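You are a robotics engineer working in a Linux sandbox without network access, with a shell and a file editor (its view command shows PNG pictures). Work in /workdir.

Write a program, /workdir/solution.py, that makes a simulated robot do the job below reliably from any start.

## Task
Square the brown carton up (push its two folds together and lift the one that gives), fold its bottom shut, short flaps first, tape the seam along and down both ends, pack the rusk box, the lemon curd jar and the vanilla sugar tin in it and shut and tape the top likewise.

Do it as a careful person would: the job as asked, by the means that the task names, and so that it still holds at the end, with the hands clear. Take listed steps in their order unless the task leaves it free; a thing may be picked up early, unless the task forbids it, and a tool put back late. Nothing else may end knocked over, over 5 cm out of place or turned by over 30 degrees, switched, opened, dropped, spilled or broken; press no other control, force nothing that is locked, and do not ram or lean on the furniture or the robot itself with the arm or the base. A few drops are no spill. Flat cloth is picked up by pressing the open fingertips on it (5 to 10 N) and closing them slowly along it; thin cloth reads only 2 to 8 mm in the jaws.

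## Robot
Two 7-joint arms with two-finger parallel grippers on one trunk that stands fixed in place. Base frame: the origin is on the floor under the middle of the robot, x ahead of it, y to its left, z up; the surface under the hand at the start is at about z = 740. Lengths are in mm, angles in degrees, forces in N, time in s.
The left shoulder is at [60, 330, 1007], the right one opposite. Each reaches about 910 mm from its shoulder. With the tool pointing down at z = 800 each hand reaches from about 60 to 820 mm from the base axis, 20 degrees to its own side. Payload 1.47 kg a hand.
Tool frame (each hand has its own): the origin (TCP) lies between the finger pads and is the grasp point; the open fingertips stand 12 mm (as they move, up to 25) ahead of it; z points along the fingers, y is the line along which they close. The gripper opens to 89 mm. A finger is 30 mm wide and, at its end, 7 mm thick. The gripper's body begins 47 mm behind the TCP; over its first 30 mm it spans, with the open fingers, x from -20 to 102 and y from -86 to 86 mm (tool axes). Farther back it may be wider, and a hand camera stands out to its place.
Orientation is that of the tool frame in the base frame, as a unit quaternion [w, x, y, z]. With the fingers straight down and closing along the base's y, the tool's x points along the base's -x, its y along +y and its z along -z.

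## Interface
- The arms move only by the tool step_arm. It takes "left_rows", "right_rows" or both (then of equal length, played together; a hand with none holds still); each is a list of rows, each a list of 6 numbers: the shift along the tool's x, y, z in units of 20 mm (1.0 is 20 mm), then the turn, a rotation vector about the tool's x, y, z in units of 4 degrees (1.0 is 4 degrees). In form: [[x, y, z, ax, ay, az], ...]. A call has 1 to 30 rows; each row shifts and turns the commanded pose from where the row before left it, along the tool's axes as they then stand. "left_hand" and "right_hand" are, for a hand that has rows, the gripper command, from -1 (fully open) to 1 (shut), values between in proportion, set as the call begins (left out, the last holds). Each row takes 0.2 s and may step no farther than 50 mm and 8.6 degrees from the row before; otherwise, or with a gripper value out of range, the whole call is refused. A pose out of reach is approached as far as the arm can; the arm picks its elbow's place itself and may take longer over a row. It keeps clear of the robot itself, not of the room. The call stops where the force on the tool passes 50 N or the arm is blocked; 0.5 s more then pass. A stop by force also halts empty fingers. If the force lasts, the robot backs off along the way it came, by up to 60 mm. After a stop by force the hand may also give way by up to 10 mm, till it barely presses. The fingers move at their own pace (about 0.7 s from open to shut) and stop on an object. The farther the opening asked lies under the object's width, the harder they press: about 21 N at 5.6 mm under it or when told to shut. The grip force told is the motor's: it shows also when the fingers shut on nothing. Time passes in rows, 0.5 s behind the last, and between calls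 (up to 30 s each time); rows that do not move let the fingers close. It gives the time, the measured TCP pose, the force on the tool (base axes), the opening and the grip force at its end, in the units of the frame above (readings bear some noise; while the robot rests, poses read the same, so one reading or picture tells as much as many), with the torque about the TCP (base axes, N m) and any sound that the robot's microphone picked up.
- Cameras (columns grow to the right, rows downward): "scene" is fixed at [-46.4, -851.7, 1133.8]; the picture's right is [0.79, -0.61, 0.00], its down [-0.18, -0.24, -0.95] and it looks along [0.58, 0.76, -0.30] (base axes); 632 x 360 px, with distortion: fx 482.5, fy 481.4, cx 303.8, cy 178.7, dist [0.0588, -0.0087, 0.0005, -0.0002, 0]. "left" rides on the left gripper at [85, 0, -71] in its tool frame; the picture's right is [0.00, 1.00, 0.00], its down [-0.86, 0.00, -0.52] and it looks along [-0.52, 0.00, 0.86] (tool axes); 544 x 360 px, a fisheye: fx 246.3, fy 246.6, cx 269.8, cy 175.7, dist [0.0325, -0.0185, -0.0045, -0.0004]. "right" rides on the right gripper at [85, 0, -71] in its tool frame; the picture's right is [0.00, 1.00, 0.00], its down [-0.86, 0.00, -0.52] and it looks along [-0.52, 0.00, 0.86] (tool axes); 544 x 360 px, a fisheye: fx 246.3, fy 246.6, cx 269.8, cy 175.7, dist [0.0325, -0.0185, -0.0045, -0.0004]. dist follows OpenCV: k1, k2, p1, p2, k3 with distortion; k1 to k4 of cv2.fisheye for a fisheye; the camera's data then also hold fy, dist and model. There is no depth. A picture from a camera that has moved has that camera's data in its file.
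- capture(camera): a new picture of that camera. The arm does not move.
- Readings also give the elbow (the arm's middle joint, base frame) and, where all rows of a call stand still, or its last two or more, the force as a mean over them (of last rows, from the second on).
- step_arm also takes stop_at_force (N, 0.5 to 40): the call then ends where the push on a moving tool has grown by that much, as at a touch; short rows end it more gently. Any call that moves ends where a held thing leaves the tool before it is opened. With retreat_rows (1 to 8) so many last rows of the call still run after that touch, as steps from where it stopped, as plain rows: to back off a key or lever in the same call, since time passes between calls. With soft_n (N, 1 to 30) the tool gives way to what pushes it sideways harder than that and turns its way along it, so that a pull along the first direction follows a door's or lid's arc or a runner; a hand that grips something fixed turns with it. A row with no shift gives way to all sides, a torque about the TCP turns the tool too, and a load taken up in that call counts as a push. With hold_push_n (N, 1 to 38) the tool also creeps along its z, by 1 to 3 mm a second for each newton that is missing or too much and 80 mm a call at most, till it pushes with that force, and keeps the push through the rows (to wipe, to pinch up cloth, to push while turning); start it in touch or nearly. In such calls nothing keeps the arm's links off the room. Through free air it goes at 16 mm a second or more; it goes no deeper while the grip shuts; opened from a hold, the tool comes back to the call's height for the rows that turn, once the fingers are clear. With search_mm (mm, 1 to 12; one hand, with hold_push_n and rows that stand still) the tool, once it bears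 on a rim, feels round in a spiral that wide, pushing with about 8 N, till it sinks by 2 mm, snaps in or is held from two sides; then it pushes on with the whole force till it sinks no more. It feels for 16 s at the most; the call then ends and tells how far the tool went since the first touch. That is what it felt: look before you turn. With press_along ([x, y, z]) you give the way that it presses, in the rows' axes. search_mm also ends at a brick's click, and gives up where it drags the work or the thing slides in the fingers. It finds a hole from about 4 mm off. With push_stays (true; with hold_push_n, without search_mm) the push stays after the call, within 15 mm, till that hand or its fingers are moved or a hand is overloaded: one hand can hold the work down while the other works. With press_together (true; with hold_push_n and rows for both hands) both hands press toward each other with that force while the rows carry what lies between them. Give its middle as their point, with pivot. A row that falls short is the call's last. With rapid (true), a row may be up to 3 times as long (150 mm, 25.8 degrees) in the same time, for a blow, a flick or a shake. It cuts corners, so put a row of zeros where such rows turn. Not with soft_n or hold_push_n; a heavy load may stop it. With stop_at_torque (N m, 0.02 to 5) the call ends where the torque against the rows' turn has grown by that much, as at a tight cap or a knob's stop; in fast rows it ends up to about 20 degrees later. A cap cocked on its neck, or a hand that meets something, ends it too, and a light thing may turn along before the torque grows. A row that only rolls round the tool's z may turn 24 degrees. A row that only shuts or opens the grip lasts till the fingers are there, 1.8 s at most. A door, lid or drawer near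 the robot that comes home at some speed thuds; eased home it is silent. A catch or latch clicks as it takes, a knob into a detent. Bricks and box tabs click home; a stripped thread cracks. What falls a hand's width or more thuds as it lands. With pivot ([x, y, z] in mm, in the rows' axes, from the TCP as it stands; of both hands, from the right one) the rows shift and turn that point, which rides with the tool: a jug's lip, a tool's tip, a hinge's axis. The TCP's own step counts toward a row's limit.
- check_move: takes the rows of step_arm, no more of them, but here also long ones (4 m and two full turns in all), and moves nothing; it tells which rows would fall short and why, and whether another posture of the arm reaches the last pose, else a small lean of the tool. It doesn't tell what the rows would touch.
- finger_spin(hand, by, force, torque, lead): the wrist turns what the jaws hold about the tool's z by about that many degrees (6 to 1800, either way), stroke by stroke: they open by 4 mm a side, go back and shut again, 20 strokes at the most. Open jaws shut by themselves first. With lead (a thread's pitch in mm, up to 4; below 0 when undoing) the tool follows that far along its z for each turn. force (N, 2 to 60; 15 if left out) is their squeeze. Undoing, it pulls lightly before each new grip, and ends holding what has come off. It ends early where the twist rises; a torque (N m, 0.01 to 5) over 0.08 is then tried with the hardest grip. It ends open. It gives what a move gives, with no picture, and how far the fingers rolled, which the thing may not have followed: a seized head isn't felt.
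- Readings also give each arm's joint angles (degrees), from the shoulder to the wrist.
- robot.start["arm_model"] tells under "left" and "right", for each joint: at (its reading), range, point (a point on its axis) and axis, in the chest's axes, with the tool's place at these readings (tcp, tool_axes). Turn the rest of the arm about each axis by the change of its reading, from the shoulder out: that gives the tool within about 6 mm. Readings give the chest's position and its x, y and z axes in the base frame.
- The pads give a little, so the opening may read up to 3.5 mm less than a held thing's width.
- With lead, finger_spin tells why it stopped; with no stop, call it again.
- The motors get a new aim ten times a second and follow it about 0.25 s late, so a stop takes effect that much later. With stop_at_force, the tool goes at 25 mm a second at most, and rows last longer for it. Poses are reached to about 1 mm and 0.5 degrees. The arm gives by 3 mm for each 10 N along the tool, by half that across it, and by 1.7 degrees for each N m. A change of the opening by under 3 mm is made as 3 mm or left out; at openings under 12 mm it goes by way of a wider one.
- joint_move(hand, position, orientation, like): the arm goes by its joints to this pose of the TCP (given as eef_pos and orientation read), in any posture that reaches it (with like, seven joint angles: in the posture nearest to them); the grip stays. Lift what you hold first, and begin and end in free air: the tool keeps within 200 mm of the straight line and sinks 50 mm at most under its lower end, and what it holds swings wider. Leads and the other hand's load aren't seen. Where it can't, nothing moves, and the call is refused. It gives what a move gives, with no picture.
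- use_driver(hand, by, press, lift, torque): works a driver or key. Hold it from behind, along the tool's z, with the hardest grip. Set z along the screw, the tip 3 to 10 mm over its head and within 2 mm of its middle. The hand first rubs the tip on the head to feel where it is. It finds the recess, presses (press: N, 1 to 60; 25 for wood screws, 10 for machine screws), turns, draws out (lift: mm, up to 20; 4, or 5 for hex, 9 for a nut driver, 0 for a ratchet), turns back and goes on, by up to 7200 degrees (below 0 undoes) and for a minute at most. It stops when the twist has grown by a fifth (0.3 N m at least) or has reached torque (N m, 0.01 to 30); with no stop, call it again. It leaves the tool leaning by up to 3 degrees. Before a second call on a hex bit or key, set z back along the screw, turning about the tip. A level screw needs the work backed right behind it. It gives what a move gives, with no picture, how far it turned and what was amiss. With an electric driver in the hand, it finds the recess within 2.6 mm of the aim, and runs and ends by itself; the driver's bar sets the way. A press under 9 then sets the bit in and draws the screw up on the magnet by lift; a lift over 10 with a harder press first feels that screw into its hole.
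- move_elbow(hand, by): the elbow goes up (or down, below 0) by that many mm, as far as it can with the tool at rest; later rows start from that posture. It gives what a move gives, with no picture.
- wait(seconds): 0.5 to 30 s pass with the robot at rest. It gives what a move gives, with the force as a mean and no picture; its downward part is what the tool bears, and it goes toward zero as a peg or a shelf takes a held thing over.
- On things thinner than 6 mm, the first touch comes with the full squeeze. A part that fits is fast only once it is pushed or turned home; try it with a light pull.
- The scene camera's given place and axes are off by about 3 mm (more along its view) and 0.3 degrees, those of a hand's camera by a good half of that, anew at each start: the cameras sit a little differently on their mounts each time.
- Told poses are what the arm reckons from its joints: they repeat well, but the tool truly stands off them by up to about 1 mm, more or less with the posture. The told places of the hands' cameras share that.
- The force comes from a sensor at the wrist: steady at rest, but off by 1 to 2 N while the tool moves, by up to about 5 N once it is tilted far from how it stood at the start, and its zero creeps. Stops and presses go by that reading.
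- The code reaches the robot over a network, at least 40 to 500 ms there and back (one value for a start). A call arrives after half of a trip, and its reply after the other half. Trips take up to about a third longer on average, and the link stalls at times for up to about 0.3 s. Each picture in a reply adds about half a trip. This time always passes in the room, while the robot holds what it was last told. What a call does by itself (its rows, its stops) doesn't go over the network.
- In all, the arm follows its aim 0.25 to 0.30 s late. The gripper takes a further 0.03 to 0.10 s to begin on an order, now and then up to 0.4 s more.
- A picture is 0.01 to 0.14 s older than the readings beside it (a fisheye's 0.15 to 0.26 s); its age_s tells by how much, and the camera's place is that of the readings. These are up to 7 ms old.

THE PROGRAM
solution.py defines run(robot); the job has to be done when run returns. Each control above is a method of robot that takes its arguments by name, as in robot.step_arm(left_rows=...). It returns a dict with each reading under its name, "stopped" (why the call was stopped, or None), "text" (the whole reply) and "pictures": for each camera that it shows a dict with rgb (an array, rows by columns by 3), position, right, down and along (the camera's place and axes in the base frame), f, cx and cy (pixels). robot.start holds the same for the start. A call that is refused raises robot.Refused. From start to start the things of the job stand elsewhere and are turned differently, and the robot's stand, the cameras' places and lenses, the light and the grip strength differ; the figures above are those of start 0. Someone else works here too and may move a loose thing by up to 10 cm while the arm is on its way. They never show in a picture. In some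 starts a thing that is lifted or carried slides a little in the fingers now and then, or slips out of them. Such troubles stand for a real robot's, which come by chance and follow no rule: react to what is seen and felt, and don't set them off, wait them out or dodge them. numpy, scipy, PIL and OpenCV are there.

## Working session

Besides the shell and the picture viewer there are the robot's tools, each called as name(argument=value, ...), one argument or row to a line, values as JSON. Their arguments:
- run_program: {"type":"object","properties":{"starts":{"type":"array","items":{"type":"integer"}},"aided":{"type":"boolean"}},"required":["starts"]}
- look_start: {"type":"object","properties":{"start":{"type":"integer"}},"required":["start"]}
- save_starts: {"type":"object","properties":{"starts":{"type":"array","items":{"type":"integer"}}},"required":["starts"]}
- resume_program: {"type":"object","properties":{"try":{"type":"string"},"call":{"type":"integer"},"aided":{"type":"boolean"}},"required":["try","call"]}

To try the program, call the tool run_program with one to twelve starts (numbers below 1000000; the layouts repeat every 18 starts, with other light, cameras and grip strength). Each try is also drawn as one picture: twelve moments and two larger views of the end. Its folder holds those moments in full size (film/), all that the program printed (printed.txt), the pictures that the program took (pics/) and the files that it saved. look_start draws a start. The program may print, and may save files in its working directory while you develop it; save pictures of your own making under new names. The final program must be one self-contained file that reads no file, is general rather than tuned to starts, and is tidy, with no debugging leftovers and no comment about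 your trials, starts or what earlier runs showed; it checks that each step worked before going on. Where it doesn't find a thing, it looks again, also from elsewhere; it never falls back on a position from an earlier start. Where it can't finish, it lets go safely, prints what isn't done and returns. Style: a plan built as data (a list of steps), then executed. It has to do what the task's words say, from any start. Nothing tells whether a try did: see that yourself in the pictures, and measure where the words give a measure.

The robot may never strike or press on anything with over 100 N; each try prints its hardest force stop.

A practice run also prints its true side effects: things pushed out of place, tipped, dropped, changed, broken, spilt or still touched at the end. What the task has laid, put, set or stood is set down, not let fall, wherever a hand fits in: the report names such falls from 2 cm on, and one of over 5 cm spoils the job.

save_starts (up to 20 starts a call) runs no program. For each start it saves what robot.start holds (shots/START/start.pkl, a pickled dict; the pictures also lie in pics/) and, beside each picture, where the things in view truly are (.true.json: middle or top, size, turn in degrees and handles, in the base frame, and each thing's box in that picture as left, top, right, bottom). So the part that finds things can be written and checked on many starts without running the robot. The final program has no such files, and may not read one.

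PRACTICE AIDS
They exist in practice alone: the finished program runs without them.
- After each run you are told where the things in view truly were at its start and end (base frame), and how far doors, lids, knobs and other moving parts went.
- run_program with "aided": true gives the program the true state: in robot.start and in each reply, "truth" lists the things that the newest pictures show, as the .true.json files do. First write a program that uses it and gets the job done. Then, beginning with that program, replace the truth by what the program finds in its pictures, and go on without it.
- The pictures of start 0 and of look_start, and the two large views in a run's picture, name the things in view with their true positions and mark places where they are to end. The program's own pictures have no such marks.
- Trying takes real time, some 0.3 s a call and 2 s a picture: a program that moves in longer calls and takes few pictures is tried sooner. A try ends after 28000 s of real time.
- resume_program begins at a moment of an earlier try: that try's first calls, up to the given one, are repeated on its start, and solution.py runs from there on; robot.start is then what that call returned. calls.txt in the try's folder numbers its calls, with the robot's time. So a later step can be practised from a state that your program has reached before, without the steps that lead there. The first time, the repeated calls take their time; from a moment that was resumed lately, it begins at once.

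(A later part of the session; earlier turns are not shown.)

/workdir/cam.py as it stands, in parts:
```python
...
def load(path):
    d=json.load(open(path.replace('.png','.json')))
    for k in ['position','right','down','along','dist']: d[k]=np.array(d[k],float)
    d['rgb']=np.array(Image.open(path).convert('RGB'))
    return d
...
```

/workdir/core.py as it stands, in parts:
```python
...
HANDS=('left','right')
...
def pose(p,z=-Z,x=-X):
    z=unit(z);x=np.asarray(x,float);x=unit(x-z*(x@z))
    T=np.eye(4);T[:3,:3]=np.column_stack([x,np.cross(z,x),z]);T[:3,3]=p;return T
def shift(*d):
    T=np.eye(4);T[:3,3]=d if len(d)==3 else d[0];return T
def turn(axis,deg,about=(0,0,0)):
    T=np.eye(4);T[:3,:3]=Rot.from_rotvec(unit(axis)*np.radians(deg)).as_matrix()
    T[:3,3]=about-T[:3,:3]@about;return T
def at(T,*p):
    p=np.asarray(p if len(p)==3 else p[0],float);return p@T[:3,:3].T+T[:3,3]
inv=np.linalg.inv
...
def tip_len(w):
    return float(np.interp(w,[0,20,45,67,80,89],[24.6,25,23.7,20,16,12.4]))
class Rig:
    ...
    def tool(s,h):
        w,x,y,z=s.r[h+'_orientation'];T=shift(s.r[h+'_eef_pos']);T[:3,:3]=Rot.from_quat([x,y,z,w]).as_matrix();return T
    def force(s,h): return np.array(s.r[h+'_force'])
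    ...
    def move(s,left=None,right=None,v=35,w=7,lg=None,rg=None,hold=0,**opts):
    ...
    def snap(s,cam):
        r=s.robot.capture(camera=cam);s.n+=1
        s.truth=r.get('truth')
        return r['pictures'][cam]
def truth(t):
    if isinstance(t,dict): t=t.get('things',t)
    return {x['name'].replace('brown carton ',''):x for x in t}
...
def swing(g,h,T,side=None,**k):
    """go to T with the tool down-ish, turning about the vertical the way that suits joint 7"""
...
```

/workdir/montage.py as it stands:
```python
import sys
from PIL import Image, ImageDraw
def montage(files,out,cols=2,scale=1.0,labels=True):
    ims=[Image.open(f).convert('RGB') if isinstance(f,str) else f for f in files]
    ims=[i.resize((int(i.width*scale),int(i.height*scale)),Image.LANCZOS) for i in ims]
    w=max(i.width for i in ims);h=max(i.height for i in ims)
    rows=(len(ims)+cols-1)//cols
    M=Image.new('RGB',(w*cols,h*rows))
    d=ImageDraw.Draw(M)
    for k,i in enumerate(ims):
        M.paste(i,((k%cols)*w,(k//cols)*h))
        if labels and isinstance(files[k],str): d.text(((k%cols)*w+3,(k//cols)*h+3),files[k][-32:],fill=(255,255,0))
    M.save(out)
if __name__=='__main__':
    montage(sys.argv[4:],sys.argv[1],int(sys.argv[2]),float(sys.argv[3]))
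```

run_program(
  starts=[3],
  aided=true,
)

```text
start 3: the program ran to its end; ended at 36 s after 25 calls; force stops 2, the hardest at 54 N; side effects: carton right is still touched; carton left is still touched; picture: runs/008_start3/film.png
truly, at the start (base frame, mm): brown carton middle [421.0, -54.0, 742.0], turned -94.0 degrees; rusk box middle [457.0, 310.0, 770.0], turned -50.0 degrees; brown carton inside top [376.0, -51.0, 818.0], turned -94.0 degrees; lemon curd jar middle [379.0, 264.0, 772.0], turned -53.0 degrees; vanilla sugar tin middle [319.0, 193.0, 770.0], turned -53.0 degrees; brown carton back wall middle [411.0, -204.0, 751.0], turned to 178.0 degrees (shut 90.0, open 0.0); brown carton back top flap middle [499.0, -209.0, 751.0], turned to 0.0 degrees (shut 90.0, open 0.0); brown carton front top flap middle [509.0, -60.0, 742.0], turned to 0.0 degrees (shut 90.0, open 0.0); brown carton left wall middle [423.0, -19.0, 748.0], turned to 2.0 degrees (shut 90.0, open 0.0); brown carton left top flap middle [508.0, -25.0, 748.0], turned to 0.0 degrees (shut 90.0, open 0.0); brown carton back bottom flap middle [322.0, -198.0, 751.0], turned to 0.0 degrees (shut 90.0, open 0.0); gift board middle [385.0, 256.0, 745.0], turned -53.0 degrees; brown carton front bottom flap middle [332.0, -48.0, 742.0], turned to 0.0 degrees (shut 90.0, open 0.0); brown carton left bottom flap middle [338.0, -13.0, 748.0], turned to 0.0 degrees (shut 90.0, open 0.0); red tape gun middle [416.0, -454.0, 769.0], turned 15.0 degrees; carton leaflet middle [736.0, 146.0, 873.0], turned -97.0 degrees
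truly, at the end (base frame, mm): brown carton middle [427.0, -14.0, 782.0], turned -94.0 degrees; brown carton inside top [384.0, 17.0, 854.0], turned -94.0 degrees; lemon curd jar middle [379.0, 264.0, 772.0], turned -53.0 degrees; vanilla sugar tin middle [319.0, 193.0, 770.0], turned -53.0 degrees; brown carton left wall middle [429.0, 21.0, 775.0], turned to 2.0 degrees (shut 90.0, open 0.0); brown carton right wall middle [416.0, -185.0, 852.0], turned to 2.0 degrees (shut 90.0, open 0.0); brown carton left top flap middle [514.0, 15.0, 775.0], turned to 0.0 degrees (shut 90.0, open 0.0); brown carton left bottom flap middle [344.0, 26.0, 776.0], turned to 0.0 degrees (shut 90.0, open 0.0); brown carton right top flap middle [501.0, -191.0, 852.0], turned to 0.0 degrees (shut 90.0, open 0.0); brown carton right bottom flap middle [331.0, -180.0, 852.0], turned to -0.0 degrees (shut 90.0, open 0.0); brown carton back wall middle [418.0, -150.0, 845.0], turned to 178.0 degrees (shut 90.0, open 0.0); brown carton front top flap middle [515.0, -20.0, 782.0], turned to 0.0 degrees (shut 90.0, open 0.0); brown carton front bottom flap middle [338.0, -8.0, 782.0], turned to 0.2 degrees (shut 90.0, open 0.0); gift board middle [385.0, 256.0, 745.0], turned -53.0 degrees; brown carton back top flap middle [507.0, -156.0, 845.0], turned to -0.0 degrees (shut 90.0, open 0.0); brown carton back bottom flap middle [330.0, -144.0, 846.0], turned to 0.0 degrees (shut 90.0, open 0.0)
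truly, parts that move: brown carton back wall turns from 90 (shut) to 0 (open) degrees: 178 at the start, 178 to 178 on the way, 178 at the end; brown carton back top flap turns from 90 (shut) to 0 (open) degrees: 0 at the start, 0 to 0 on the way, -0 at the end; brown carton front top flap turns from 90 (shut) to 0 (open) degrees: 0 at the start, 0 to 0 on the way, 0 at the end; brown carton left wall turns from 90 (shut) to 0 (open) degrees: 2 at the start, 2 to 2 on the way, 2 at the end; brown carton left top flap turns from 90 (shut) to 0 (open) degrees: 0 at the start, 0 to 0 on the way, 0 at the end; brown carton back bottom flap turns from 90 (shut) to 0 (open) degrees: 0 at the start, 0 to 0 on the way, 0 at the end; brown carton front bottom flap turns from 90 (shut) to 0 (open) degrees: 0 at the start, 0 to 0.2 on the way, 0.2 at the end; brown carton left bottom flap turns from 90 (shut) to 0 (open) degrees: 0 at the start, 0 to 0 on the way, 0 at the end
0.0, -0.4] w60.1 r:[411.6, -288.2, 941.6] F[0.1, 0.2, 0.0] w60.1  
#2 t9.5  l:[430.0, 80.6, 910.5] F[0.0, 0.0, -0.3] w60.1 r:[401.3, -338.6, 910.2] F[-0.1, 0.2, 0.1] w60.1  
[  5.1  -0.7  28.7 127.5   0.7  53.1 119.6] [  4.1 -21.   -5.5 147.6  -2.3  53.3  94.1]
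#3 t11.8  l:[429.7, 80.6, 761.6] F[-0.3, 0.3, -0.2] w60.1 r:[400.5, -339.3, 761.4] F[-0.3, 0.5, -0.3] w60.1  
#6 t14.0  l:[429.8, 71.0, 761.1] F[-0.6, 0.2, -0.3] w60.1  
#7 t17.2  r:[401.7, -325.5, 761.9] F[-0.5, -0.4, 0.3] w60.1 stopped in row 13 (right hand): the force on the tool changed by as mu 
#8 t18.3  l:[430.1, 73.3, 761.0] F[-0.4, 0.7, -0.6] w60.1 r:[401.7, -325.6, 761.9] F[-0.7, -0.3, 0.1] w60.1  
u0 257.40469022004584
   TRUE ([421.0, -51.0, 742.0], -94.0, 0) bBf=0 btf=0 bw=178 fBf=0 ftf=0 lBf=0 ltf=0 lw=2 rBf=-0 rtf=-0 rw=2
#10 t20.4 6 l:[430.3, 74.5, 761.0] F[-0.2, 3.1, -0.1] w60.1 r:[402.6, -324.2, 773.1] F[-0.3, -2.8, -0.9] w60.1  
   TRUE ([421.0, -50.0, 745.0], -94.0, 2) bBf=0 btf=0 bw=178 fBf=0 ftf=0 lBf=0 ltf=0 lw=2 rBf=-0 rtf=-0 rw=2
#12 t22.5 12 l:[430.5, 75.1, 761.1] F[0.1, 4.3, 0.1] w60.1 r:[402.1, -322.2, 788.5] F[-0.7, -4.9, -0.3] w60.1  
   TRUE ([421.0, -49.0, 750.0], -94.0, 4) bBf=0 btf=0 bw=178 fBf=0 ftf=0 lBf=0 ltf=0 lw=2 rBf=-0 rtf=-0 rw=2
#14 t24.6 20 l:[430.8, 77.0, 761.2] F[0.4, 7.8, 1.1] w60.1 r:[402.8, -318.1, 808.9] F[-1.0, -9.6, 0.8] w60.1  
   TRUE ([422.0, -47.0, 756.0], -94.0, 7) bBf=0 btf=0 bw=178 fBf=0 ftf=0 lBf=0 ltf=0 lw=2 rBf=-0 rtf=-0 rw=2
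#16 t27.4 35 l:[432.1, 82.7, 761.3] F[0.5, 17.8, 3.0] w60.1 r:[404.0, -305.4, 845.2] F[-1.8, -23.1, 4.6] w60.1  
   TRUE ([423.0, -39.0, 767.0], -94.0, 13) bBf=0 btf=0 bw=178 fBf=0 ftf=0 lBf=0 ltf=0 lw=2 rBf=-0 rtf=-0 rw=2
#18 t30.4 50 l:[433.5, 94.0, 762.2] F[1.8, 32.1, 3.5] w60.5 r:[406.8, -287.3, 878.0] F[-3.0, -43.3, 13.8] w61.6  
   TRUE ([424.0, -27.0, 778.0], -94.0, 18) bBf=0 btf=0 bw=178 fBf=0 ftf=0 lBf=0 ltf=0 lw=2 rBf=-0 rtf=-0 rw=2
#20 t32.0 70 l:[435.0, 97.8, 762.7] F[-0.1, 1.4, -0.3] w60.1 r:[407.5, -283.2, 883.0] F[0.3, -1.9, 0.4] w60.1 stopped in row 4 (right hand): the force on the tool passed its limit  
   TRUE ([426.0, -24.0, 778.0], -94.0, 19) bBf=0 btf=0 bw=178 fBf=0 ftf=-0 lBf=0 ltf=0 lw=2 rBf=-0 rtf=-0 rw=2
#22 t34.5 90 l:[435.6, 108.6, 763.5] F[0.2, 3.4, -1.8] w60.1 r:[410.6, -268.4, 899.6] F[0.1, -2.5, 0.8] w60.1 stopped in row 8 (right hand): the force on the tool passed its limit  
   TRUE ([427.0, -14.0, 782.0], -94.0, 21) bBf=0 btf=-0 bw=178 fBf=0 ftf=0 lBf=0 ltf=0 lw=2 rBf=-0 rtf=0 rw=2
```

```bash
cd /workdir
cd runs/008_start3/pics; ls *.png; python3 /workdir/montage.py /workdir/tmp/m.png 2 1.6 $(ls *left.png *right.png | grep -v ^000)
```

```text
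000_left.png
000_right.png
000_scene.png
006_left.png
007_right.png
012_scene.png
014_scene.png
016_scene.png
018_scene.png
020_scene.png
022_scene.png
024_scene.png
026_scene.png
027_left.png
028_right.png
```

View /workdir/tmp/m.png

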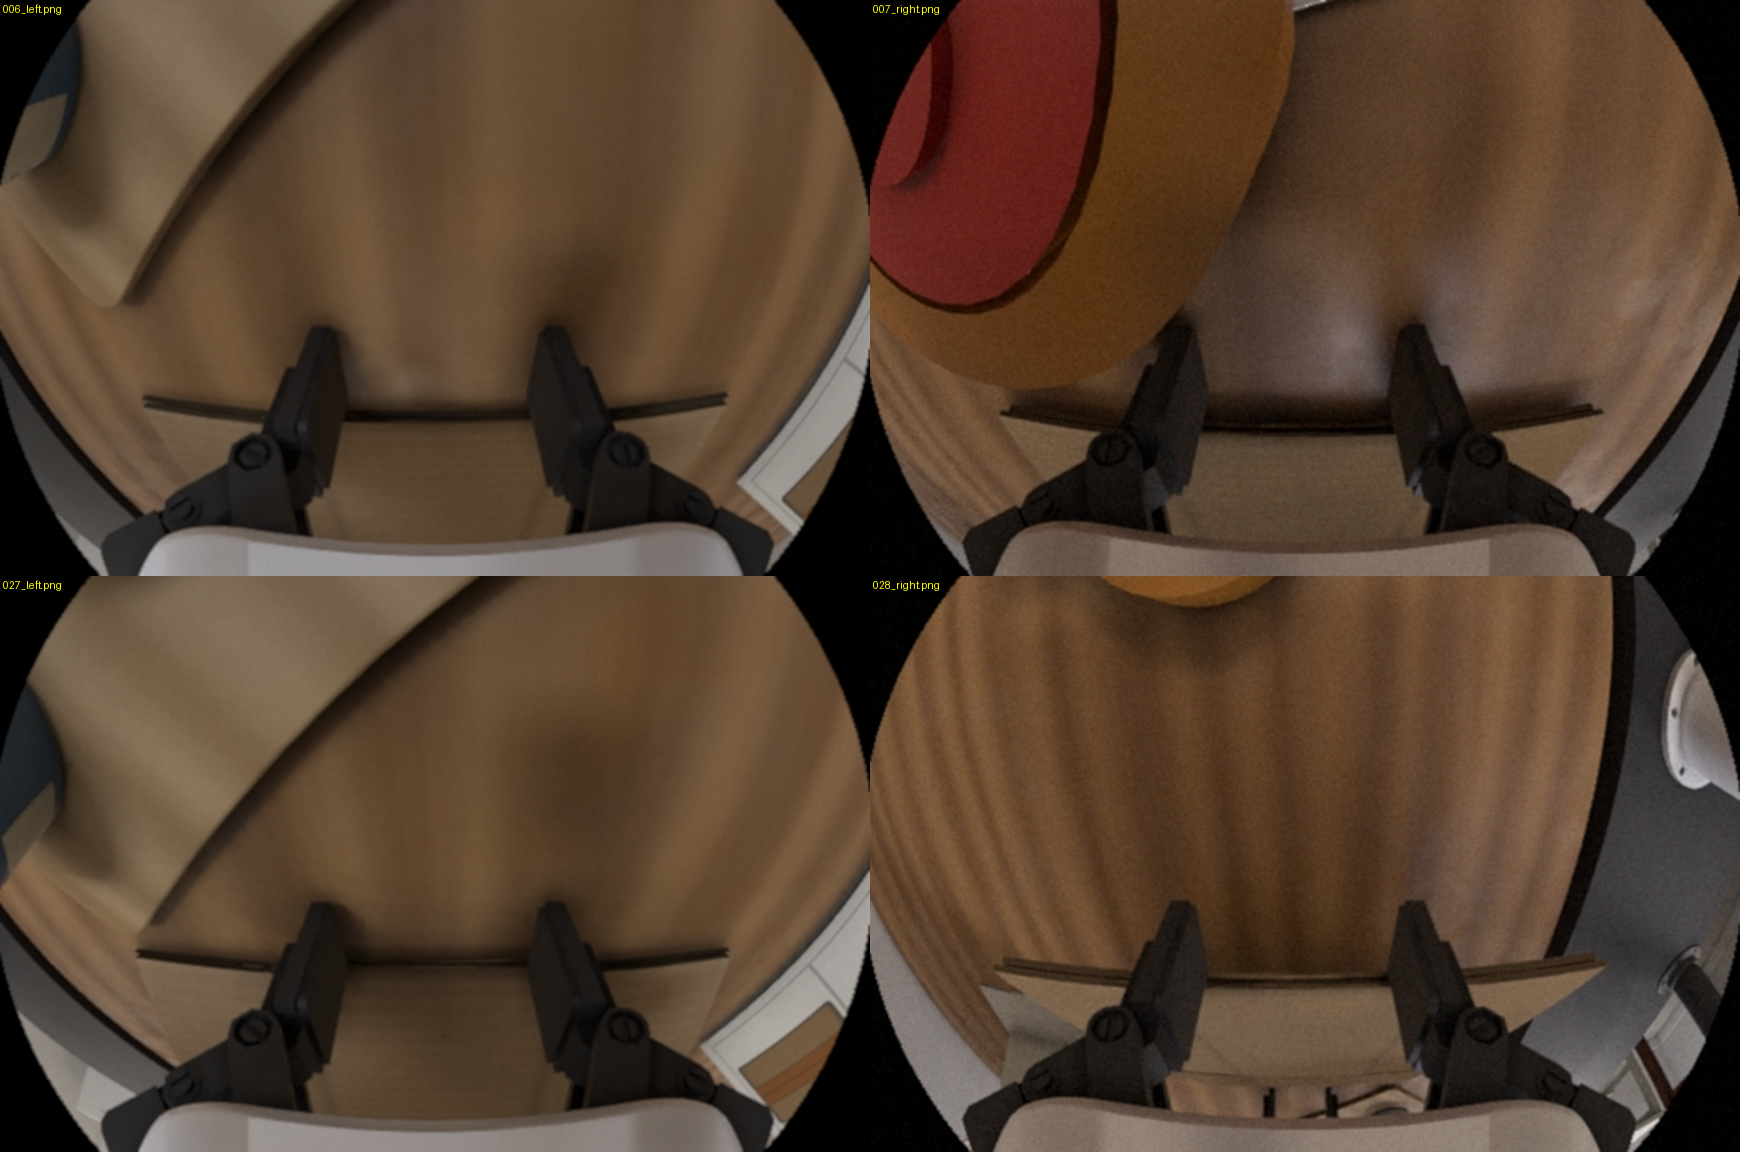

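```bash
cd /workdir; cat > solution.py <<'E'
import sys,time; sys.path.insert(0,'/workdir')
from core import *
def run(robot):
    g=Rig(robot);g.verbose=False
    c=truth(robot.start['truth'])['brown carton']
    C=shift(*c['centre'][:2],740)@turn(Z,c['yaw'])
    W=60;tl=tip_len(W)
    def L(u,z,t=0): return C@shift(u,0,z+max(0,30*np.sin(np.radians(t))))@turn(Y,-t)@pose([-15,0,tl],-Z,-X)
    def R(u,z,t=0): return C@shift(u,0,z+max(0,30*np.sin(np.radians(t))))@turn(Y,t)@pose([15,0,tl],-Z,X)
    def st(tag):
        o=tag
        for h in HANDS:
            M=inv(C)@g.tool(h);p=at(M,-15,0,tl);F=C[:3,:3].T@g.force(h)
            o+=f" | {h[0]} u{p[0]:.1f} z{p[2]:.1f} tilt{np.degrees(np.arcsin(M[0,2]))*(1 if h=='left' else -1):.1f} F{F[0]:.1f},{F[2]:.1f}"
        g.snap('scene');T=truth(g.truth)
        print(o,'| tilt',T['brown carton']['tilt'],'ang',[T[k]['now'] for k in ('left wall','back wall') if k in T],g.r['stopped'] or '')
        return T['left wall']['now']
    g.move(swing(g,'left',L(-116,150)),swing(g,'right',R(266,150)),lg=W,rg=W)
    for tL,tR in [(6,6),(6,-8),(0,0),(14,14),(6,25)]:
        print('config',tL,tR)
        g.move(L(-116,1,tL),R(266,1,tR),v=20)
        g.move(L(-110+8,1,tL),R(260-5,1,tR),v=2,hold=1);st('push1')
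        g.move(L(-110+20,1,tL),R(260-12,1,tR),v=2,hold=1);a=st('push2')
        g.move(L(-110+20,1,tL),R(260-12,7,tR),v=1,hold=1);a=st('lift6')
        g.move(L(-110+20,1,tL),R(260-12,16,tR),v=1,hold=1);a=st('lift15')
        if a>5: break
        g.move(L(-110+20,1,tL),R(260-12,1,tR),v=3)
        g.move(L(-116,1,tL),R(266,1,tR),v=5)
E
```

```text
(no output)
```

run_program(
  starts=[3],
  aided=true,
)

```text
start 3: the program ran to its end; ended at 38 s after 22 calls; force stops 0; side effects: carton right is still touched; carton back is still touched; carton left is still touched; picture: runs/009_start3/film.png
truly, at the start (base frame, mm): brown carton middle [421.0, -54.0, 742.0], turned -94.0 degrees; rusk box middle [457.0, 310.0, 770.0], turned -50.0 degrees; brown carton inside top [376.0, -51.0, 818.0], turned -94.0 degrees; lemon curd jar middle [379.0, 264.0, 772.0], turned -53.0 degrees; vanilla sugar tin middle [319.0, 193.0, 770.0], turned -53.0 degrees; brown carton back wall middle [411.0, -204.0, 751.0], turned to 178.0 degrees (shut 90.0, open 0.0); brown carton back top flap middle [499.0, -209.0, 751.0], turned to 0.0 degrees (shut 90.0, open 0.0); brown carton front top flap middle [509.0, -60.0, 742.0], turned to 0.0 degrees (shut 90.0, open 0.0); brown carton left wall middle [423.0, -19.0, 748.0], turned to 2.0 degrees (shut 90.0, open 0.0); brown carton left top flap middle [508.0, -25.0, 748.0], turned to 0.0 degrees (shut 90.0, open 0.0); brown carton back bottom flap middle [322.0, -198.0, 751.0], turned to 0.0 degrees (shut 90.0, open 0.0); gift board middle [385.0, 256.0, 745.0], turned -53.0 degrees; brown carton front bottom flap middle [332.0, -48.0, 742.0], turned to 0.0 degrees (shut 90.0, open 0.0); brown carton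 left bottom flap middle [338.0, -13.0, 748.0], turned to 0.0 degrees (shut 90.0, open 0.0); red tape gun middle [416.0, -454.0, 769.0], turned 15.0 degrees; carton leaflet middle [736.0, 146.0, 873.0], turned -97.0 degrees
truly, at the end (base frame, mm): brown carton middle [421.0, -54.0, 742.0], turned -94.0 degrees; rusk box middle [457.0, 310.0, 770.0], turned -50.0 degrees; brown carton inside top [377.0, -50.0, 818.0], turned -94.0 degrees; lemon curd jar middle [379.0, 264.0, 772.0], turned -53.0 degrees; vanilla sugar tin middle [319.0, 193.0, 770.0], turned -53.0 degrees; brown carton right wall middle [407.0, -238.0, 751.0], turned to 7.2 degrees (shut 90.0, open 0.0); brown carton left wall middle [424.0, -18.0, 755.0], turned to 7.3 degrees (shut 90.0, open 0.0); brown carton back wall middle [410.0, -202.0, 765.0], turned to 172.8 degrees (shut 90.0, open 0.0); brown carton right top flap middle [492.0, -244.0, 751.0], turned to -0.0 degrees (shut 90.0, open 0.0); brown carton left top flap middle [509.0, -24.0, 755.0], turned to -0.0 degrees (shut 90.0, open 0.0); brown carton left bottom flap middle [339.0, -11.0, 755.0], turned to -0.0 degrees (shut 90.0, open 0.0); brown carton right bottom flap middle [322.0, -231.0, 751.0], turned to 0.0 degrees (shut 90.0, open 0.0); red tape gun middle [416.0, -454.0, 769.0], turned 15.0 degrees; brown carton back top flap middle [498.0, -209.0, 765.0], turned to -0.0 degrees (shut 90.0, open 0.0); brown carton back bottom flap middle [321.0, -195.0, 765.0], turned to -0.0 degrees (shut 90.0, open 0.0); brown carton front top flap middle [510.0, -61.0, 742.0], turned to 0.0 degrees (shut 90.0, open 0.0)
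truly, parts that move: brown carton back wall turns from 90 (shut) to 0 (open) degrees: 178 at the start, 172.8 to 178 on the way, 172.8 at the end; brown carton back top flap turns from 90 (shut) to 0 (open) degrees: 0 at the start, 0 to 0 on the way, -0 at the end; brown carton front top flap turns from 90 (shut) to 0 (open) degrees: 0 at the start, 0 to 0 on the way, 0 at the end; brown carton left wall turns from 90 (shut) to 0 (open) degrees: 2 at the start, 2 to 7.3 on the way, 7.3 at the end; brown carton left top flap turns from 90 (shut) to 0 (open) degrees: 0 at the start, 0 to 0 on the way, -0 at the end; brown carton back bottom flap turns from 90 (shut) to 0 (open) degrees: 0 at the start, 0 to 0 on the way, -0 at the end; brown carton front bottom flap turns from 90 (shut) to 0 (open) degrees: 0 at the start, 0 to 0.1 on the way, 0.1 at the end; brown carton left bottom flap turns from 90 (shut) to 0 (open) degrees: 0 at the start, 0 to 0 on the way, -0 at the end
config 6 6
push1 | l u-108.5 z2.9 tilt5.4 F-11.9,3.0 | r u260.1 z3.5 tilt5.4 F13.2,0.2 | tilt 0 ang [2.0, 178.0] 
push2 | l u-108.4 z2.5 tilt4.2 F-32.2,6.7 | r u260.2 z3.5 tilt4.8 F29.5,1.0 | tilt 0 ang [2.0, 178.0] 
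lift6 | l u-108.2 z2.6 tilt4.4 F-31.0,6.2 | r u260.3 z8.5 tilt4.9 F29.6,-0.2 | tilt 1 ang [2.0, 178.0] 
lift15 | l u-108.3 z2.6 tilt4.4 F-31.0,5.6 | r u259.8 z18.1 tilt4.9 F30.0,0.4 | tilt 2 ang [2.0, 178.0] 
config 6 -8
push1 | l u-110.0 z4.0 tilt5.5 F-13.4,3.5 | r u260.6 z1.0 tilt-8.3 F13.9,2.3 | tilt 0 ang [2.0, 178.0] 
push2 | l u-109.9 z3.4 tilt4.5 F-32.6,6.9 | r u260.6 z1.0 tilt-8.7 F32.0,4.1 | tilt 0 ang [2.0, 178.0] 
lift6 | l u-109.7 z3.7 tilt4.5 F-32.7,6.6 | r u260.5 z4.9 tilt-8.8 F32.5,0.7 | tilt 1 ang [2.1, 178.0] 
lift15 | l u-109.7 z3.7 tilt4.5 F-32.6,7.0 | r u259.7 z14.6 tilt-8.8 F31.8,2.8 | tilt 0 ang [7.3, 172.8]
```

```bash
cd /workdir
cat > solution.py <<'E'
import sys,time; sys.path.insert(0,'/workdir')
from core import *
def run(robot):
    g=Rig(robot);g.verbose=False
    c=truth(robot.start['truth'])['brown carton']
    C=shift(*c['centre'][:2],740)@turn(Z,c['yaw'])
    W=60;tl=tip_len(W)
    def L(u,z,t=0): return C@shift(u,0,z+max(0,30*np.sin(np.radians(t))))@turn(Y,-t)@pose([-15,0,tl],-Z,-X)
    def R(u,z,t=0): return C@shift(u,0,z)@turn(Y,t)@pose([15,0,tl-10],-Z,X)
    def st(tag):
        o=f'#{g.n} '+tag
        for h in HANDS:
            M=inv(C)@g.tool(h);p=at(M,-15,0,tl);F=C[:3,:3].T@g.force(h)
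            o+=f" | {h[0]} u{p[0]:.1f} z{p[2]:.1f} F{F[0]:.1f},{F[2]:.1f}"
        g.snap('scene');T=truth(g.truth)
        c=T.get('brown carton')
        print(o,'|',(at(inv(C),c['centre']).round(),c['tilt']) if c else '','ang',[T[k]['now'] for k in ('left wall','right wall') if k in T],g.r['stopped'] or '')
    g.move(swing(g,'left',L(-116,150)),swing(g,'right',R(266,150)),lg=W,rg=W)
    tL,tR=6,-12
    g.move(L(-116,1,tL),R(266,11,tR),v=20)
    g.move(L(-110+8,1,tL),R(260-5,11,tR),v=2,hold=1);st('push1')
    g.move(L(-110+20,1,tL),R(260-12,11,tR),v=2,hold=1);st('push2')
    def arc(th):
        a=np.radians(th);return 110+150*np.cos(a)+3.3*np.sin(a)*1,3.3+150*np.sin(a)+2
    def both(th):
        k=np.interp(th,[2,7,14],[1,1,0.08]);u,z=arc(th)
        tl_=np.interp(th,[35,90,120],[6,28,42])
        return L(-110+20*k-3.3*np.sin(np.radians(th)),1+np.interp(th,[60,120],[0,8]),tl_),R(u-12*k,z,np.interp(th,[10,40,90,120],[tR,0,0,-10]))
    prev=2
    for th in [5,8,14,25,45,70,90,80,70,60,100,110,100,90,80,70]:
        ths=np.linspace(prev,th,5)[1:];prev=th
        P=[both(t) for t in ths]
        g.move([p[0] for p in P],[p[1] for p in P],v=2 if th<15 else 8,hold=2);st(str(th))
    g.move(L(-130,60,30),R(200,200),v=20);st('free')
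    g.r=robot.wait(seconds=10);st('wait')
    g.snap('left');g.snap('right')
E
```

```text
(no output)
```

run_program(
  starts=[3],
  aided=true,
)

```text
start 3: the program ran to its end; ended at 75 s after 45 calls; force stops 0; side effects: none; picture: runs/010_start3/film.png
truly, at the start (base frame, mm): brown carton middle [421.0, -54.0, 742.0], turned -94.0 degrees; rusk box middle [457.0, 310.0, 770.0], turned -50.0 degrees; brown carton inside top [376.0, -51.0, 818.0], turned -94.0 degrees; lemon curd jar middle [379.0, 264.0, 772.0], turned -53.0 degrees; vanilla sugar tin middle [319.0, 193.0, 770.0], turned -53.0 degrees; brown carton back wall middle [411.0, -204.0, 751.0], turned to 178.0 degrees (shut 90.0, open 0.0); brown carton back top flap middle [499.0, -209.0, 751.0], turned to 0.0 degrees (shut 90.0, open 0.0); brown carton front top flap middle [509.0, -60.0, 742.0], turned to 0.0 degrees (shut 90.0, open 0.0); brown carton left wall middle [423.0, -19.0, 748.0], turned to 2.0 degrees (shut 90.0, open 0.0); brown carton left top flap middle [508.0, -25.0, 748.0], turned to 0.0 degrees (shut 90.0, open 0.0); brown carton back bottom flap middle [322.0, -198.0, 751.0], turned to 0.0 degrees (shut 90.0, open 0.0); gift board middle [385.0, 256.0, 745.0], turned -53.0 degrees; brown carton front bottom flap middle [332.0, -48.0, 742.0], turned to 0.0 degrees (shut 90.0, open 0.0); brown carton left bottom flap middle [338.0, -13.0, 748.0], turned to 0.0 degrees (shut 90.0, open 0.0); red tape gun middle [416.0, -454.0, 769.0], turned 15.0 degrees; carton leaflet middle [736.0, 146.0, 873.0], turned -97.0 degrees
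truly, at the end (base frame, mm): brown carton middle [420.0, -55.0, 742.0], turned -94.0 degrees; rusk box middle [457.0, 310.0, 770.0], turned -50.0 degrees; lemon curd jar middle [379.0, 264.0, 772.0], turned -53.0 degrees; vanilla sugar tin middle [319.0, 193.0, 770.0], turned -53.0 degrees; brown carton left wall middle [425.0, 14.0, 807.0], turned to 55.7 degrees (shut 90.0, open 0.0); brown carton left top flap middle [510.0, 9.0, 807.0], turned to 0.0 degrees (shut 90.0, open 0.0); brown carton left bottom flap middle [340.0, 20.0, 807.0], turned to 0.0 degrees (shut 90.0, open 0.0); brown carton back wall middle [414.0, -139.0, 870.0], turned to 124.3 degrees (shut 90.0, open 0.0); brown carton right wall middle [410.0, -208.0, 805.0], turned to 55.7 degrees (shut 90.0, open 0.0); brown carton back top flap middle [503.0, -145.0, 870.0], turned to 0.0 degrees (shut 90.0, open 0.0); brown carton back bottom flap middle [326.0, -133.0, 870.0], turned to 0.0 degrees (shut 90.0, open 0.0); brown carton right top flap middle [494.0, -214.0, 804.0], turned to -0.0 degrees (shut 90.0, open 0.0); brown carton right bottom flap middle [325.0, -202.0, 804.0], turned to -0.0 degrees (shut 90.0, open 0.0); gift board middle [385.0, 256.0, 745.0], turned -53.0 degrees; brown carton front top flap middle [509.0, -61.0, 742.0], turned to 0.4 degrees (shut 90.0, open 0.0); brown carton front bottom flap middle [332.0, -49.0, 742.0], turned to 0.8 degrees (shut 90.0, open 0.0)
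truly, parts that move: brown carton back wall turns from 90 (shut) to 0 (open) degrees: 178 at the start, 67.3 to 178 on the way, 124.3 at the end; brown carton back top flap turns from 90 (shut) to 0 (open) degrees: 0 at the start, 0 to 0 on the way, 0 at the end; brown carton front top flap turns from 90 (shut) to 0 (open) degrees: 0 at the start, 0 to 0.4 on the way, 0.4 at the end; brown carton left wall turns from 90 (shut) to 0 (open) degrees: 2 at the start, 2 to 112.7 on the way, 55.7 at the end; brown carton left top flap turns from 90 (shut) to 0 (open) degrees: 0 at the start, 0 to 0 on the way, 0 at the end; brown carton back bottom flap turns from 90 (shut) to 0 (open) degrees: 0 at the start, 0 to 0 on the way, 0 at the end; brown carton front bottom flap turns from 90 (shut) to 0 (open) degrees: 0 at the start, 0 to 0.8 on the way, 0.8 at the end; brown carton left bottom flap turns from 90 (shut) to 0 (open) degrees: 0 at the start, 0 to 0 on the way, 0 at the end
#4 push1 | l u-108.3 z3.3 F-11.3,2.9 | r u262.8 z2.2 F10.3,1.6 | (array([1., 0., 2.]), 0) ang [2.0] 
#6 push2 | l u-107.6 z2.9 F-31.0,7.8 | r u263.3 z2.4 F26.1,3.5 | (array([2., 0., 2.]), 0) ang [2.0] 
#8 5 | l u-107.2 z2.8 F-30.5,7.0 | r u263.6 z7.7 F27.9,0.7 | (array([ 2., -1.,  3.]), 1) ang [2.0] 
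#10 8 | l u-107.1 z2.9 F-26.8,6.4 | r u262.6 z16.3 F25.6,2.1 | (array([2., 0., 2.]), 0) ang [7.4] 
#12 14 | l u-109.4 z3.4 F-2.8,-0.2 | r u259.8 z32.2 F2.8,0.1 | (array([0., 0., 7.]), 3) ang [6.1] 
#14 25 | l u-112.7 z2.9 F-7.6,1.0 | r u252.2 z59.3 F8.7,1.0 | (array([-4., -0., 16.]), 7) ang [6.1] 
#16 45 | l u-112.9 z4.9 F-2.2,-0.8 | r u220.0 z101.8 F2.6,0.4 | (array([-2., -1.,  3.]), 0) ang [43.4] stopped in row 10 (left hand): the held thing left the tool; the commanded pose is now the measured one
#18 70 | l u-110.9 z12.4 F-1.8,-1.8 | r u162.9 z136.7 F1.7,0.5 | (array([ 1., -1.,  7.]), 3) ang [73.6] 
#20 90 | l u-111.1 z19.0 F-1.6,-1.7 | r u111.2 z145.5 F1.4,0.6 | (array([ 0., -1., 11.]), 4) ang [95.4] 
#22 80 | l u-111.5 z16.2 F-1.3,-1.9 | r u137.6 z143.8 F1.0,0.4 | (array([ 0., -1.,  9.]), 3) ang [84.2] 
#24 70 | l u-111.4 z13.4 F-0.8,0.0 | r u162.7 z136.6 F0.8,0.1 | (array([-1., -0.,  2.]), 0) ang [70.2] 
#26 60 | l u-110.8 z9.9 F-1.6,0.6 | r u185.8 z126.5 F0.9,0.1 | (array([0., 0., 2.]), 0) ang [60.8] 
#28 100 | l u-112.8 z22.8 F-6.3,-1.4 | r u87.2 z142.9 F6.2,0.8 | (array([ 5., -1.,  3.]), 0) ang [102.9, 102.9] 
#30 110 | l u-117.5 z27.6 F-15.4,-1.3 | r u67.6 z137.0 F14.0,3.9 | (array([4., 1., 6.]), 2) ang [112.7, 112.7] 
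#32 100 | l u-112.4 z23.0 F-5.6,-1.4 | r u87.2 z142.7 F5.0,0.1 | (array([5., 0., 3.]), 0) ang [103.4, 103.4] 
#34 90 | l u-110.9 z19.6 F-0.5,-0.3 | r u110.9 z145.7 F0.5,-0.1 | (array([ 3., -1.,  2.]), 0) ang [92.3] 
#36 80 | l u-110.8 z16.2 F-1.1,-0.4 | r u137.4 z143.6 F0.9,0.2 | (array([ 1., -1.,  2.]), 0) ang [81.2] 
#38 70 | l u-110.6 z12.7 F-0.1,-0.4 | r u161.6 z137.0 F0.5,0.5 | (array([ 1., -1.,  2.]), 0) ang [71.7] 
#40 free | l u-129.7 z75.2 F-0.6,-0.2 | r u198.8 z190.7 F0.2,-0.2 | (array([ 1., -1.,  2.]), 0) ang [55.7] 
#41 wait | l u-129.3 z75.1 F-0.2,-0.2 | r u198.6 z190.4 F-0.1,0.2 | (array([ 1., -1.,  2.]), 0) ang [55.7]
```

```bash
cd /workdir
cat > devrig.py <<'E'
import pickle,os
from core import *
class Dev(Rig):
    def __init__(s,robot,resume=None):
        s.log={}
        Rig.__init__(s,robot);s.start=robot.start;s.mem={}
        if resume:
            d=pickle.load(open(f'/workdir/runs/{resume[0]}/aims.pkl','rb'))
            s.start=d['start'];s.n=resume[1];s.log={k:v for k,v in d['log'].items() if k<=s.n}
            s.aim,s.mem=pickle.loads(s.log[s.n])
    def keep(s):
        s.log[s.n]=pickle.dumps((s.aim,s.mem))
        pickle.dump({'start':{k:v for k,v in s.start.items() if k!='pictures'},'log':s.log},open('aims.pkl','wb'))
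    def play(s,*a,**k):
        r=Rig.play(s,*a,**k);s.keep();return r
    def jump(s,*a,**k):
        Rig.jump(s,*a,**k);s.keep()
    def wait(s,t):
        s.r=s.robot.wait(seconds=t);s.n+=1;s.keep()
E
cat > solution.py <<'E'
import sys,time; sys.path.insert(0,'/workdir')
from devrig import *
def run(robot):
    g=Dev(robot);g.verbose=False
    c=truth(robot.start['truth'])['brown carton']
    C=shift(*c['centre'][:2],740)@turn(Z,c['yaw'])
    W=60;tl=tip_len(W)
    def L(u,z,t=0): return C@shift(u,0,z+max(0,30*np.sin(np.radians(t))))@turn(Y,-t)@pose([-15,0,tl],-Z,-X)
    def R(u,z,t=0): return C@shift(u,0,z)@turn(Y,t)@pose([15,0,tl-10],-Z,X)
    def st(tag):
        o=f'#{g.n} '+tag
        for h in HANDS:
            M=inv(C)@g.tool(h);p=at(M,-15,0,tl);F=C[:3,:3].T@g.force(h)
            o+=f" | {h[0]} u{p[0]:.1f} z{p[2]:.1f} F{F[0]:.1f},{F[2]:.1f}"
        g.snap('scene');T=truth(g.truth)
        c=T.get('brown carton')
        print(o,'|',(at(inv(C),c['centre']).round(),c['tilt']) if c else '','ang',[T[k]['now'] for k in ('left wall','back wall') if k in T],g.r['stopped'] or '')
    g.move(swing(g,'left',L(-116,150)),swing(g,'right',R(266,150)),lg=W,rg=W)
    tL,tR=6,-12
    g.move(L(-116,1,tL),R(266,11,tR),v=20)
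    g.move(L(-110+20,1,tL),R(260-12,11,tR),v=2,hold=1)
    def arc(th):
        a=np.radians(th);return 110+150*np.cos(a)+3.3*np.sin(a)*1,3.3+150*np.sin(a)+2
    def both(th):
        k=np.interp(th,[2,9,16,30],[1,1,0.55,0.12]);u,z=arc(th)
        return L(-110+20*k-3.3*np.sin(np.radians(th)),1,np.interp(th,[35,90],[6,32])),R(u-12*k,z,np.interp(th,[10,40],[tR,0]))
    prev=2
    for th in [9,16,30,60,90]:
        ths=np.linspace(prev,th,5)[1:];prev=th
        P=[both(t) for t in ths]
        g.move([p[0] for p in P],[p[1] for p in P],v=2 if th<20 else 8,hold=2);st(str(th))
    g.move(L(-150,100,20),R(170,200),v=20);st('free')
    g.move(left=L(-200,300,0));st('free')
E
```

```text
(no output)
```

run_program(
  starts=[3],
  aided=true,
)

```text
start 3: the program ran to its end; ended at 39 s after 18 calls; force stops 0; side effects: none; picture: runs/011_start3/film.png
truly, at the start (base frame, mm): brown carton middle [421.0, -54.0, 742.0], turned -94.0 degrees; rusk box middle [457.0, 310.0, 770.0], turned -50.0 degrees; brown carton inside top [376.0, -51.0, 818.0], turned -94.0 degrees; lemon curd jar middle [379.0, 264.0, 772.0], turned -53.0 degrees; vanilla sugar tin middle [319.0, 193.0, 770.0], turned -53.0 degrees; brown carton back wall middle [411.0, -204.0, 751.0], turned to 178.0 degrees (shut 90.0, open 0.0); brown carton back top flap middle [499.0, -209.0, 751.0], turned to 0.0 degrees (shut 90.0, open 0.0); brown carton front top flap middle [509.0, -60.0, 742.0], turned to 0.0 degrees (shut 90.0, open 0.0); brown carton left wall middle [423.0, -19.0, 748.0], turned to 2.0 degrees (shut 90.0, open 0.0); brown carton left top flap middle [508.0, -25.0, 748.0], turned to 0.0 degrees (shut 90.0, open 0.0); brown carton back bottom flap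 middle [322.0, -198.0, 751.0], turned to 0.0 degrees (shut 90.0, open 0.0); gift board middle [385.0, 256.0, 745.0], turned -53.0 degrees; brown carton front bottom flap middle [332.0, -48.0, 742.0], turned to 0.0 degrees (shut 90.0, open 0.0); brown carton left bottom flap middle [338.0, -13.0, 748.0], turned to 0.0 degrees (shut 90.0, open 0.0); red tape gun middle [416.0, -454.0, 769.0], turned 15.0 degrees; carton leaflet middle [736.0, 146.0, 873.0], turned -97.0 degrees
truly, at the end (base frame, mm): brown carton middle [434.0, -23.0, 742.0], turned -92.0 degrees; rusk box middle [457.0, 310.0, 770.0], turned -50.0 degrees; brown carton inside top [390.0, -21.0, 818.0], turned -92.0 degrees; lemon curd jar middle [379.0, 264.0, 772.0], turned -53.0 degrees; vanilla sugar tin middle [319.0, 193.0, 770.0], turned -53.0 degrees; brown carton back wall middle [430.0, -144.0, 834.0], turned to 143.7 degrees (shut 90.0, open 0.0); brown carton back bottom flap middle [341.0, -140.0, 834.0], turned to 0.2 degrees (shut 90.0, open 0.0); brown carton right wall middle [428.0, -194.0, 787.0], turned to 36.3 degrees (shut 90.0, open 0.0); brown carton right bottom flap middle [343.0, -191.0, 786.0], turned to -0.1 degrees (shut 90.0, open 0.0); brown carton back top flap middle [519.0, -147.0, 834.0], turned to 0.1 degrees (shut 90.0, open 0.0); brown carton right top flap middle [513.0, -197.0, 787.0], turned to 0.0 degrees (shut 90.0, open 0.0); red tape gun middle [416.0, -454.0, 769.0], turned 15.0 degrees; brown carton left wall middle [436.0, 28.0, 790.0], turned to 36.3 degrees (shut 90.0, open 0.0); brown carton front bottom flap middle [346.0, -20.0, 742.0], turned to 1.1 degrees (shut 90.0, open 0.0); brown carton left bottom flap middle [351.0, 31.0, 790.0],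 turned to 0.1 degrees (shut 90.0, open 0.0); brown carton left top flap middle [521.0, 25.0, 790.0], turned to 0.0 degrees (shut 90.0, open 0.0)
truly, parts that move: brown carton back wall turns from 90 (shut) to 0 (open) degrees: 178 at the start, 85.3 to 178 on the way, 143.7 at the end; brown carton back top flap turns from 90 (shut) to 0 (open) degrees: 0 at the start, 0 to 0.1 on the way, 0.1 at the end; brown carton front top flap turns from 90 (shut) to 0 (open) degrees: 0 at the start, 0 to 1.1 on the way, 1.1 at the end; brown carton left wall turns from 90 (shut) to 0 (open) degrees: 2 at the start, 2 to 94.7 on the way, 36.3 at the end; brown carton left top flap turns from 90 (shut) to 0 (open) degrees: 0 at the start, 0 to 0 on the way, 0 at the end; brown carton back bottom flap turns from 90 (shut) to 0 (open) degrees: 0 at the start, 0 to 0.2 on the way, 0.2 at the end; brown carton front bottom flap turns from 90 (shut) to 0 (open) degrees: 0 at the start, 0 to 1.1 on the way, 1.1 at the end; brown carton left bottom flap turns from 90 (shut) to 0 (open) degrees: 0 at the start, 0 to 0.1 on the way, 0.1 at the end
#5 9 | l u-107.7 z2.7 F-30.9,6.3 | r u262.0 z19.0 F29.1,2.8 | (array([2., 0., 2.]), 0) ang [8.4, 171.6] 
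#7 16 | l u-108.7 z2.8 F-15.3,1.7 | r u256.9 z37.9 F15.7,2.3 | (array([1., 0., 2.]), 0) ang [16.0, 164.1] 
#9 30 | l u-111.8 z3.0 F-5.3,0.4 | r u242.6 z71.4 F5.8,0.8 | (array([-1., -1.,  3.]), 1) ang [27.5, 152.5] 
#11 60 | l u-113.2 z6.6 F-2.0,-0.7 | r u206.5 z113.9 F2.1,0.3 | (array([-2., -1.,  4.]), 1) ang [51.0, 129.0] stopped in row 9 (left hand): the held thing left the tool; the commanded pose is now the measured one
#13 90 | l u-111.0 z17.0 F-1.6,-1.5 | r u112.0 z145.1 F1.1,0.3 | (array([ 0., -1., 10.]), 4) ang [94.7, 85.3] 
#15 free | l u-150.3 z110.5 F-0.4,-0.6 | r u170.0 z189.6 F0.3,0.3 | (array([-32.,  11.,   2.]), 0) ang [36.3, 143.7] 
#17 free | l u-200.2 z300.5 F-0.1,-0.4 | r u170.0 z189.5 F0.0,-0.2 | (array([-32.,  11.,   2.]), 0) ang [36.3, 143.7]
```

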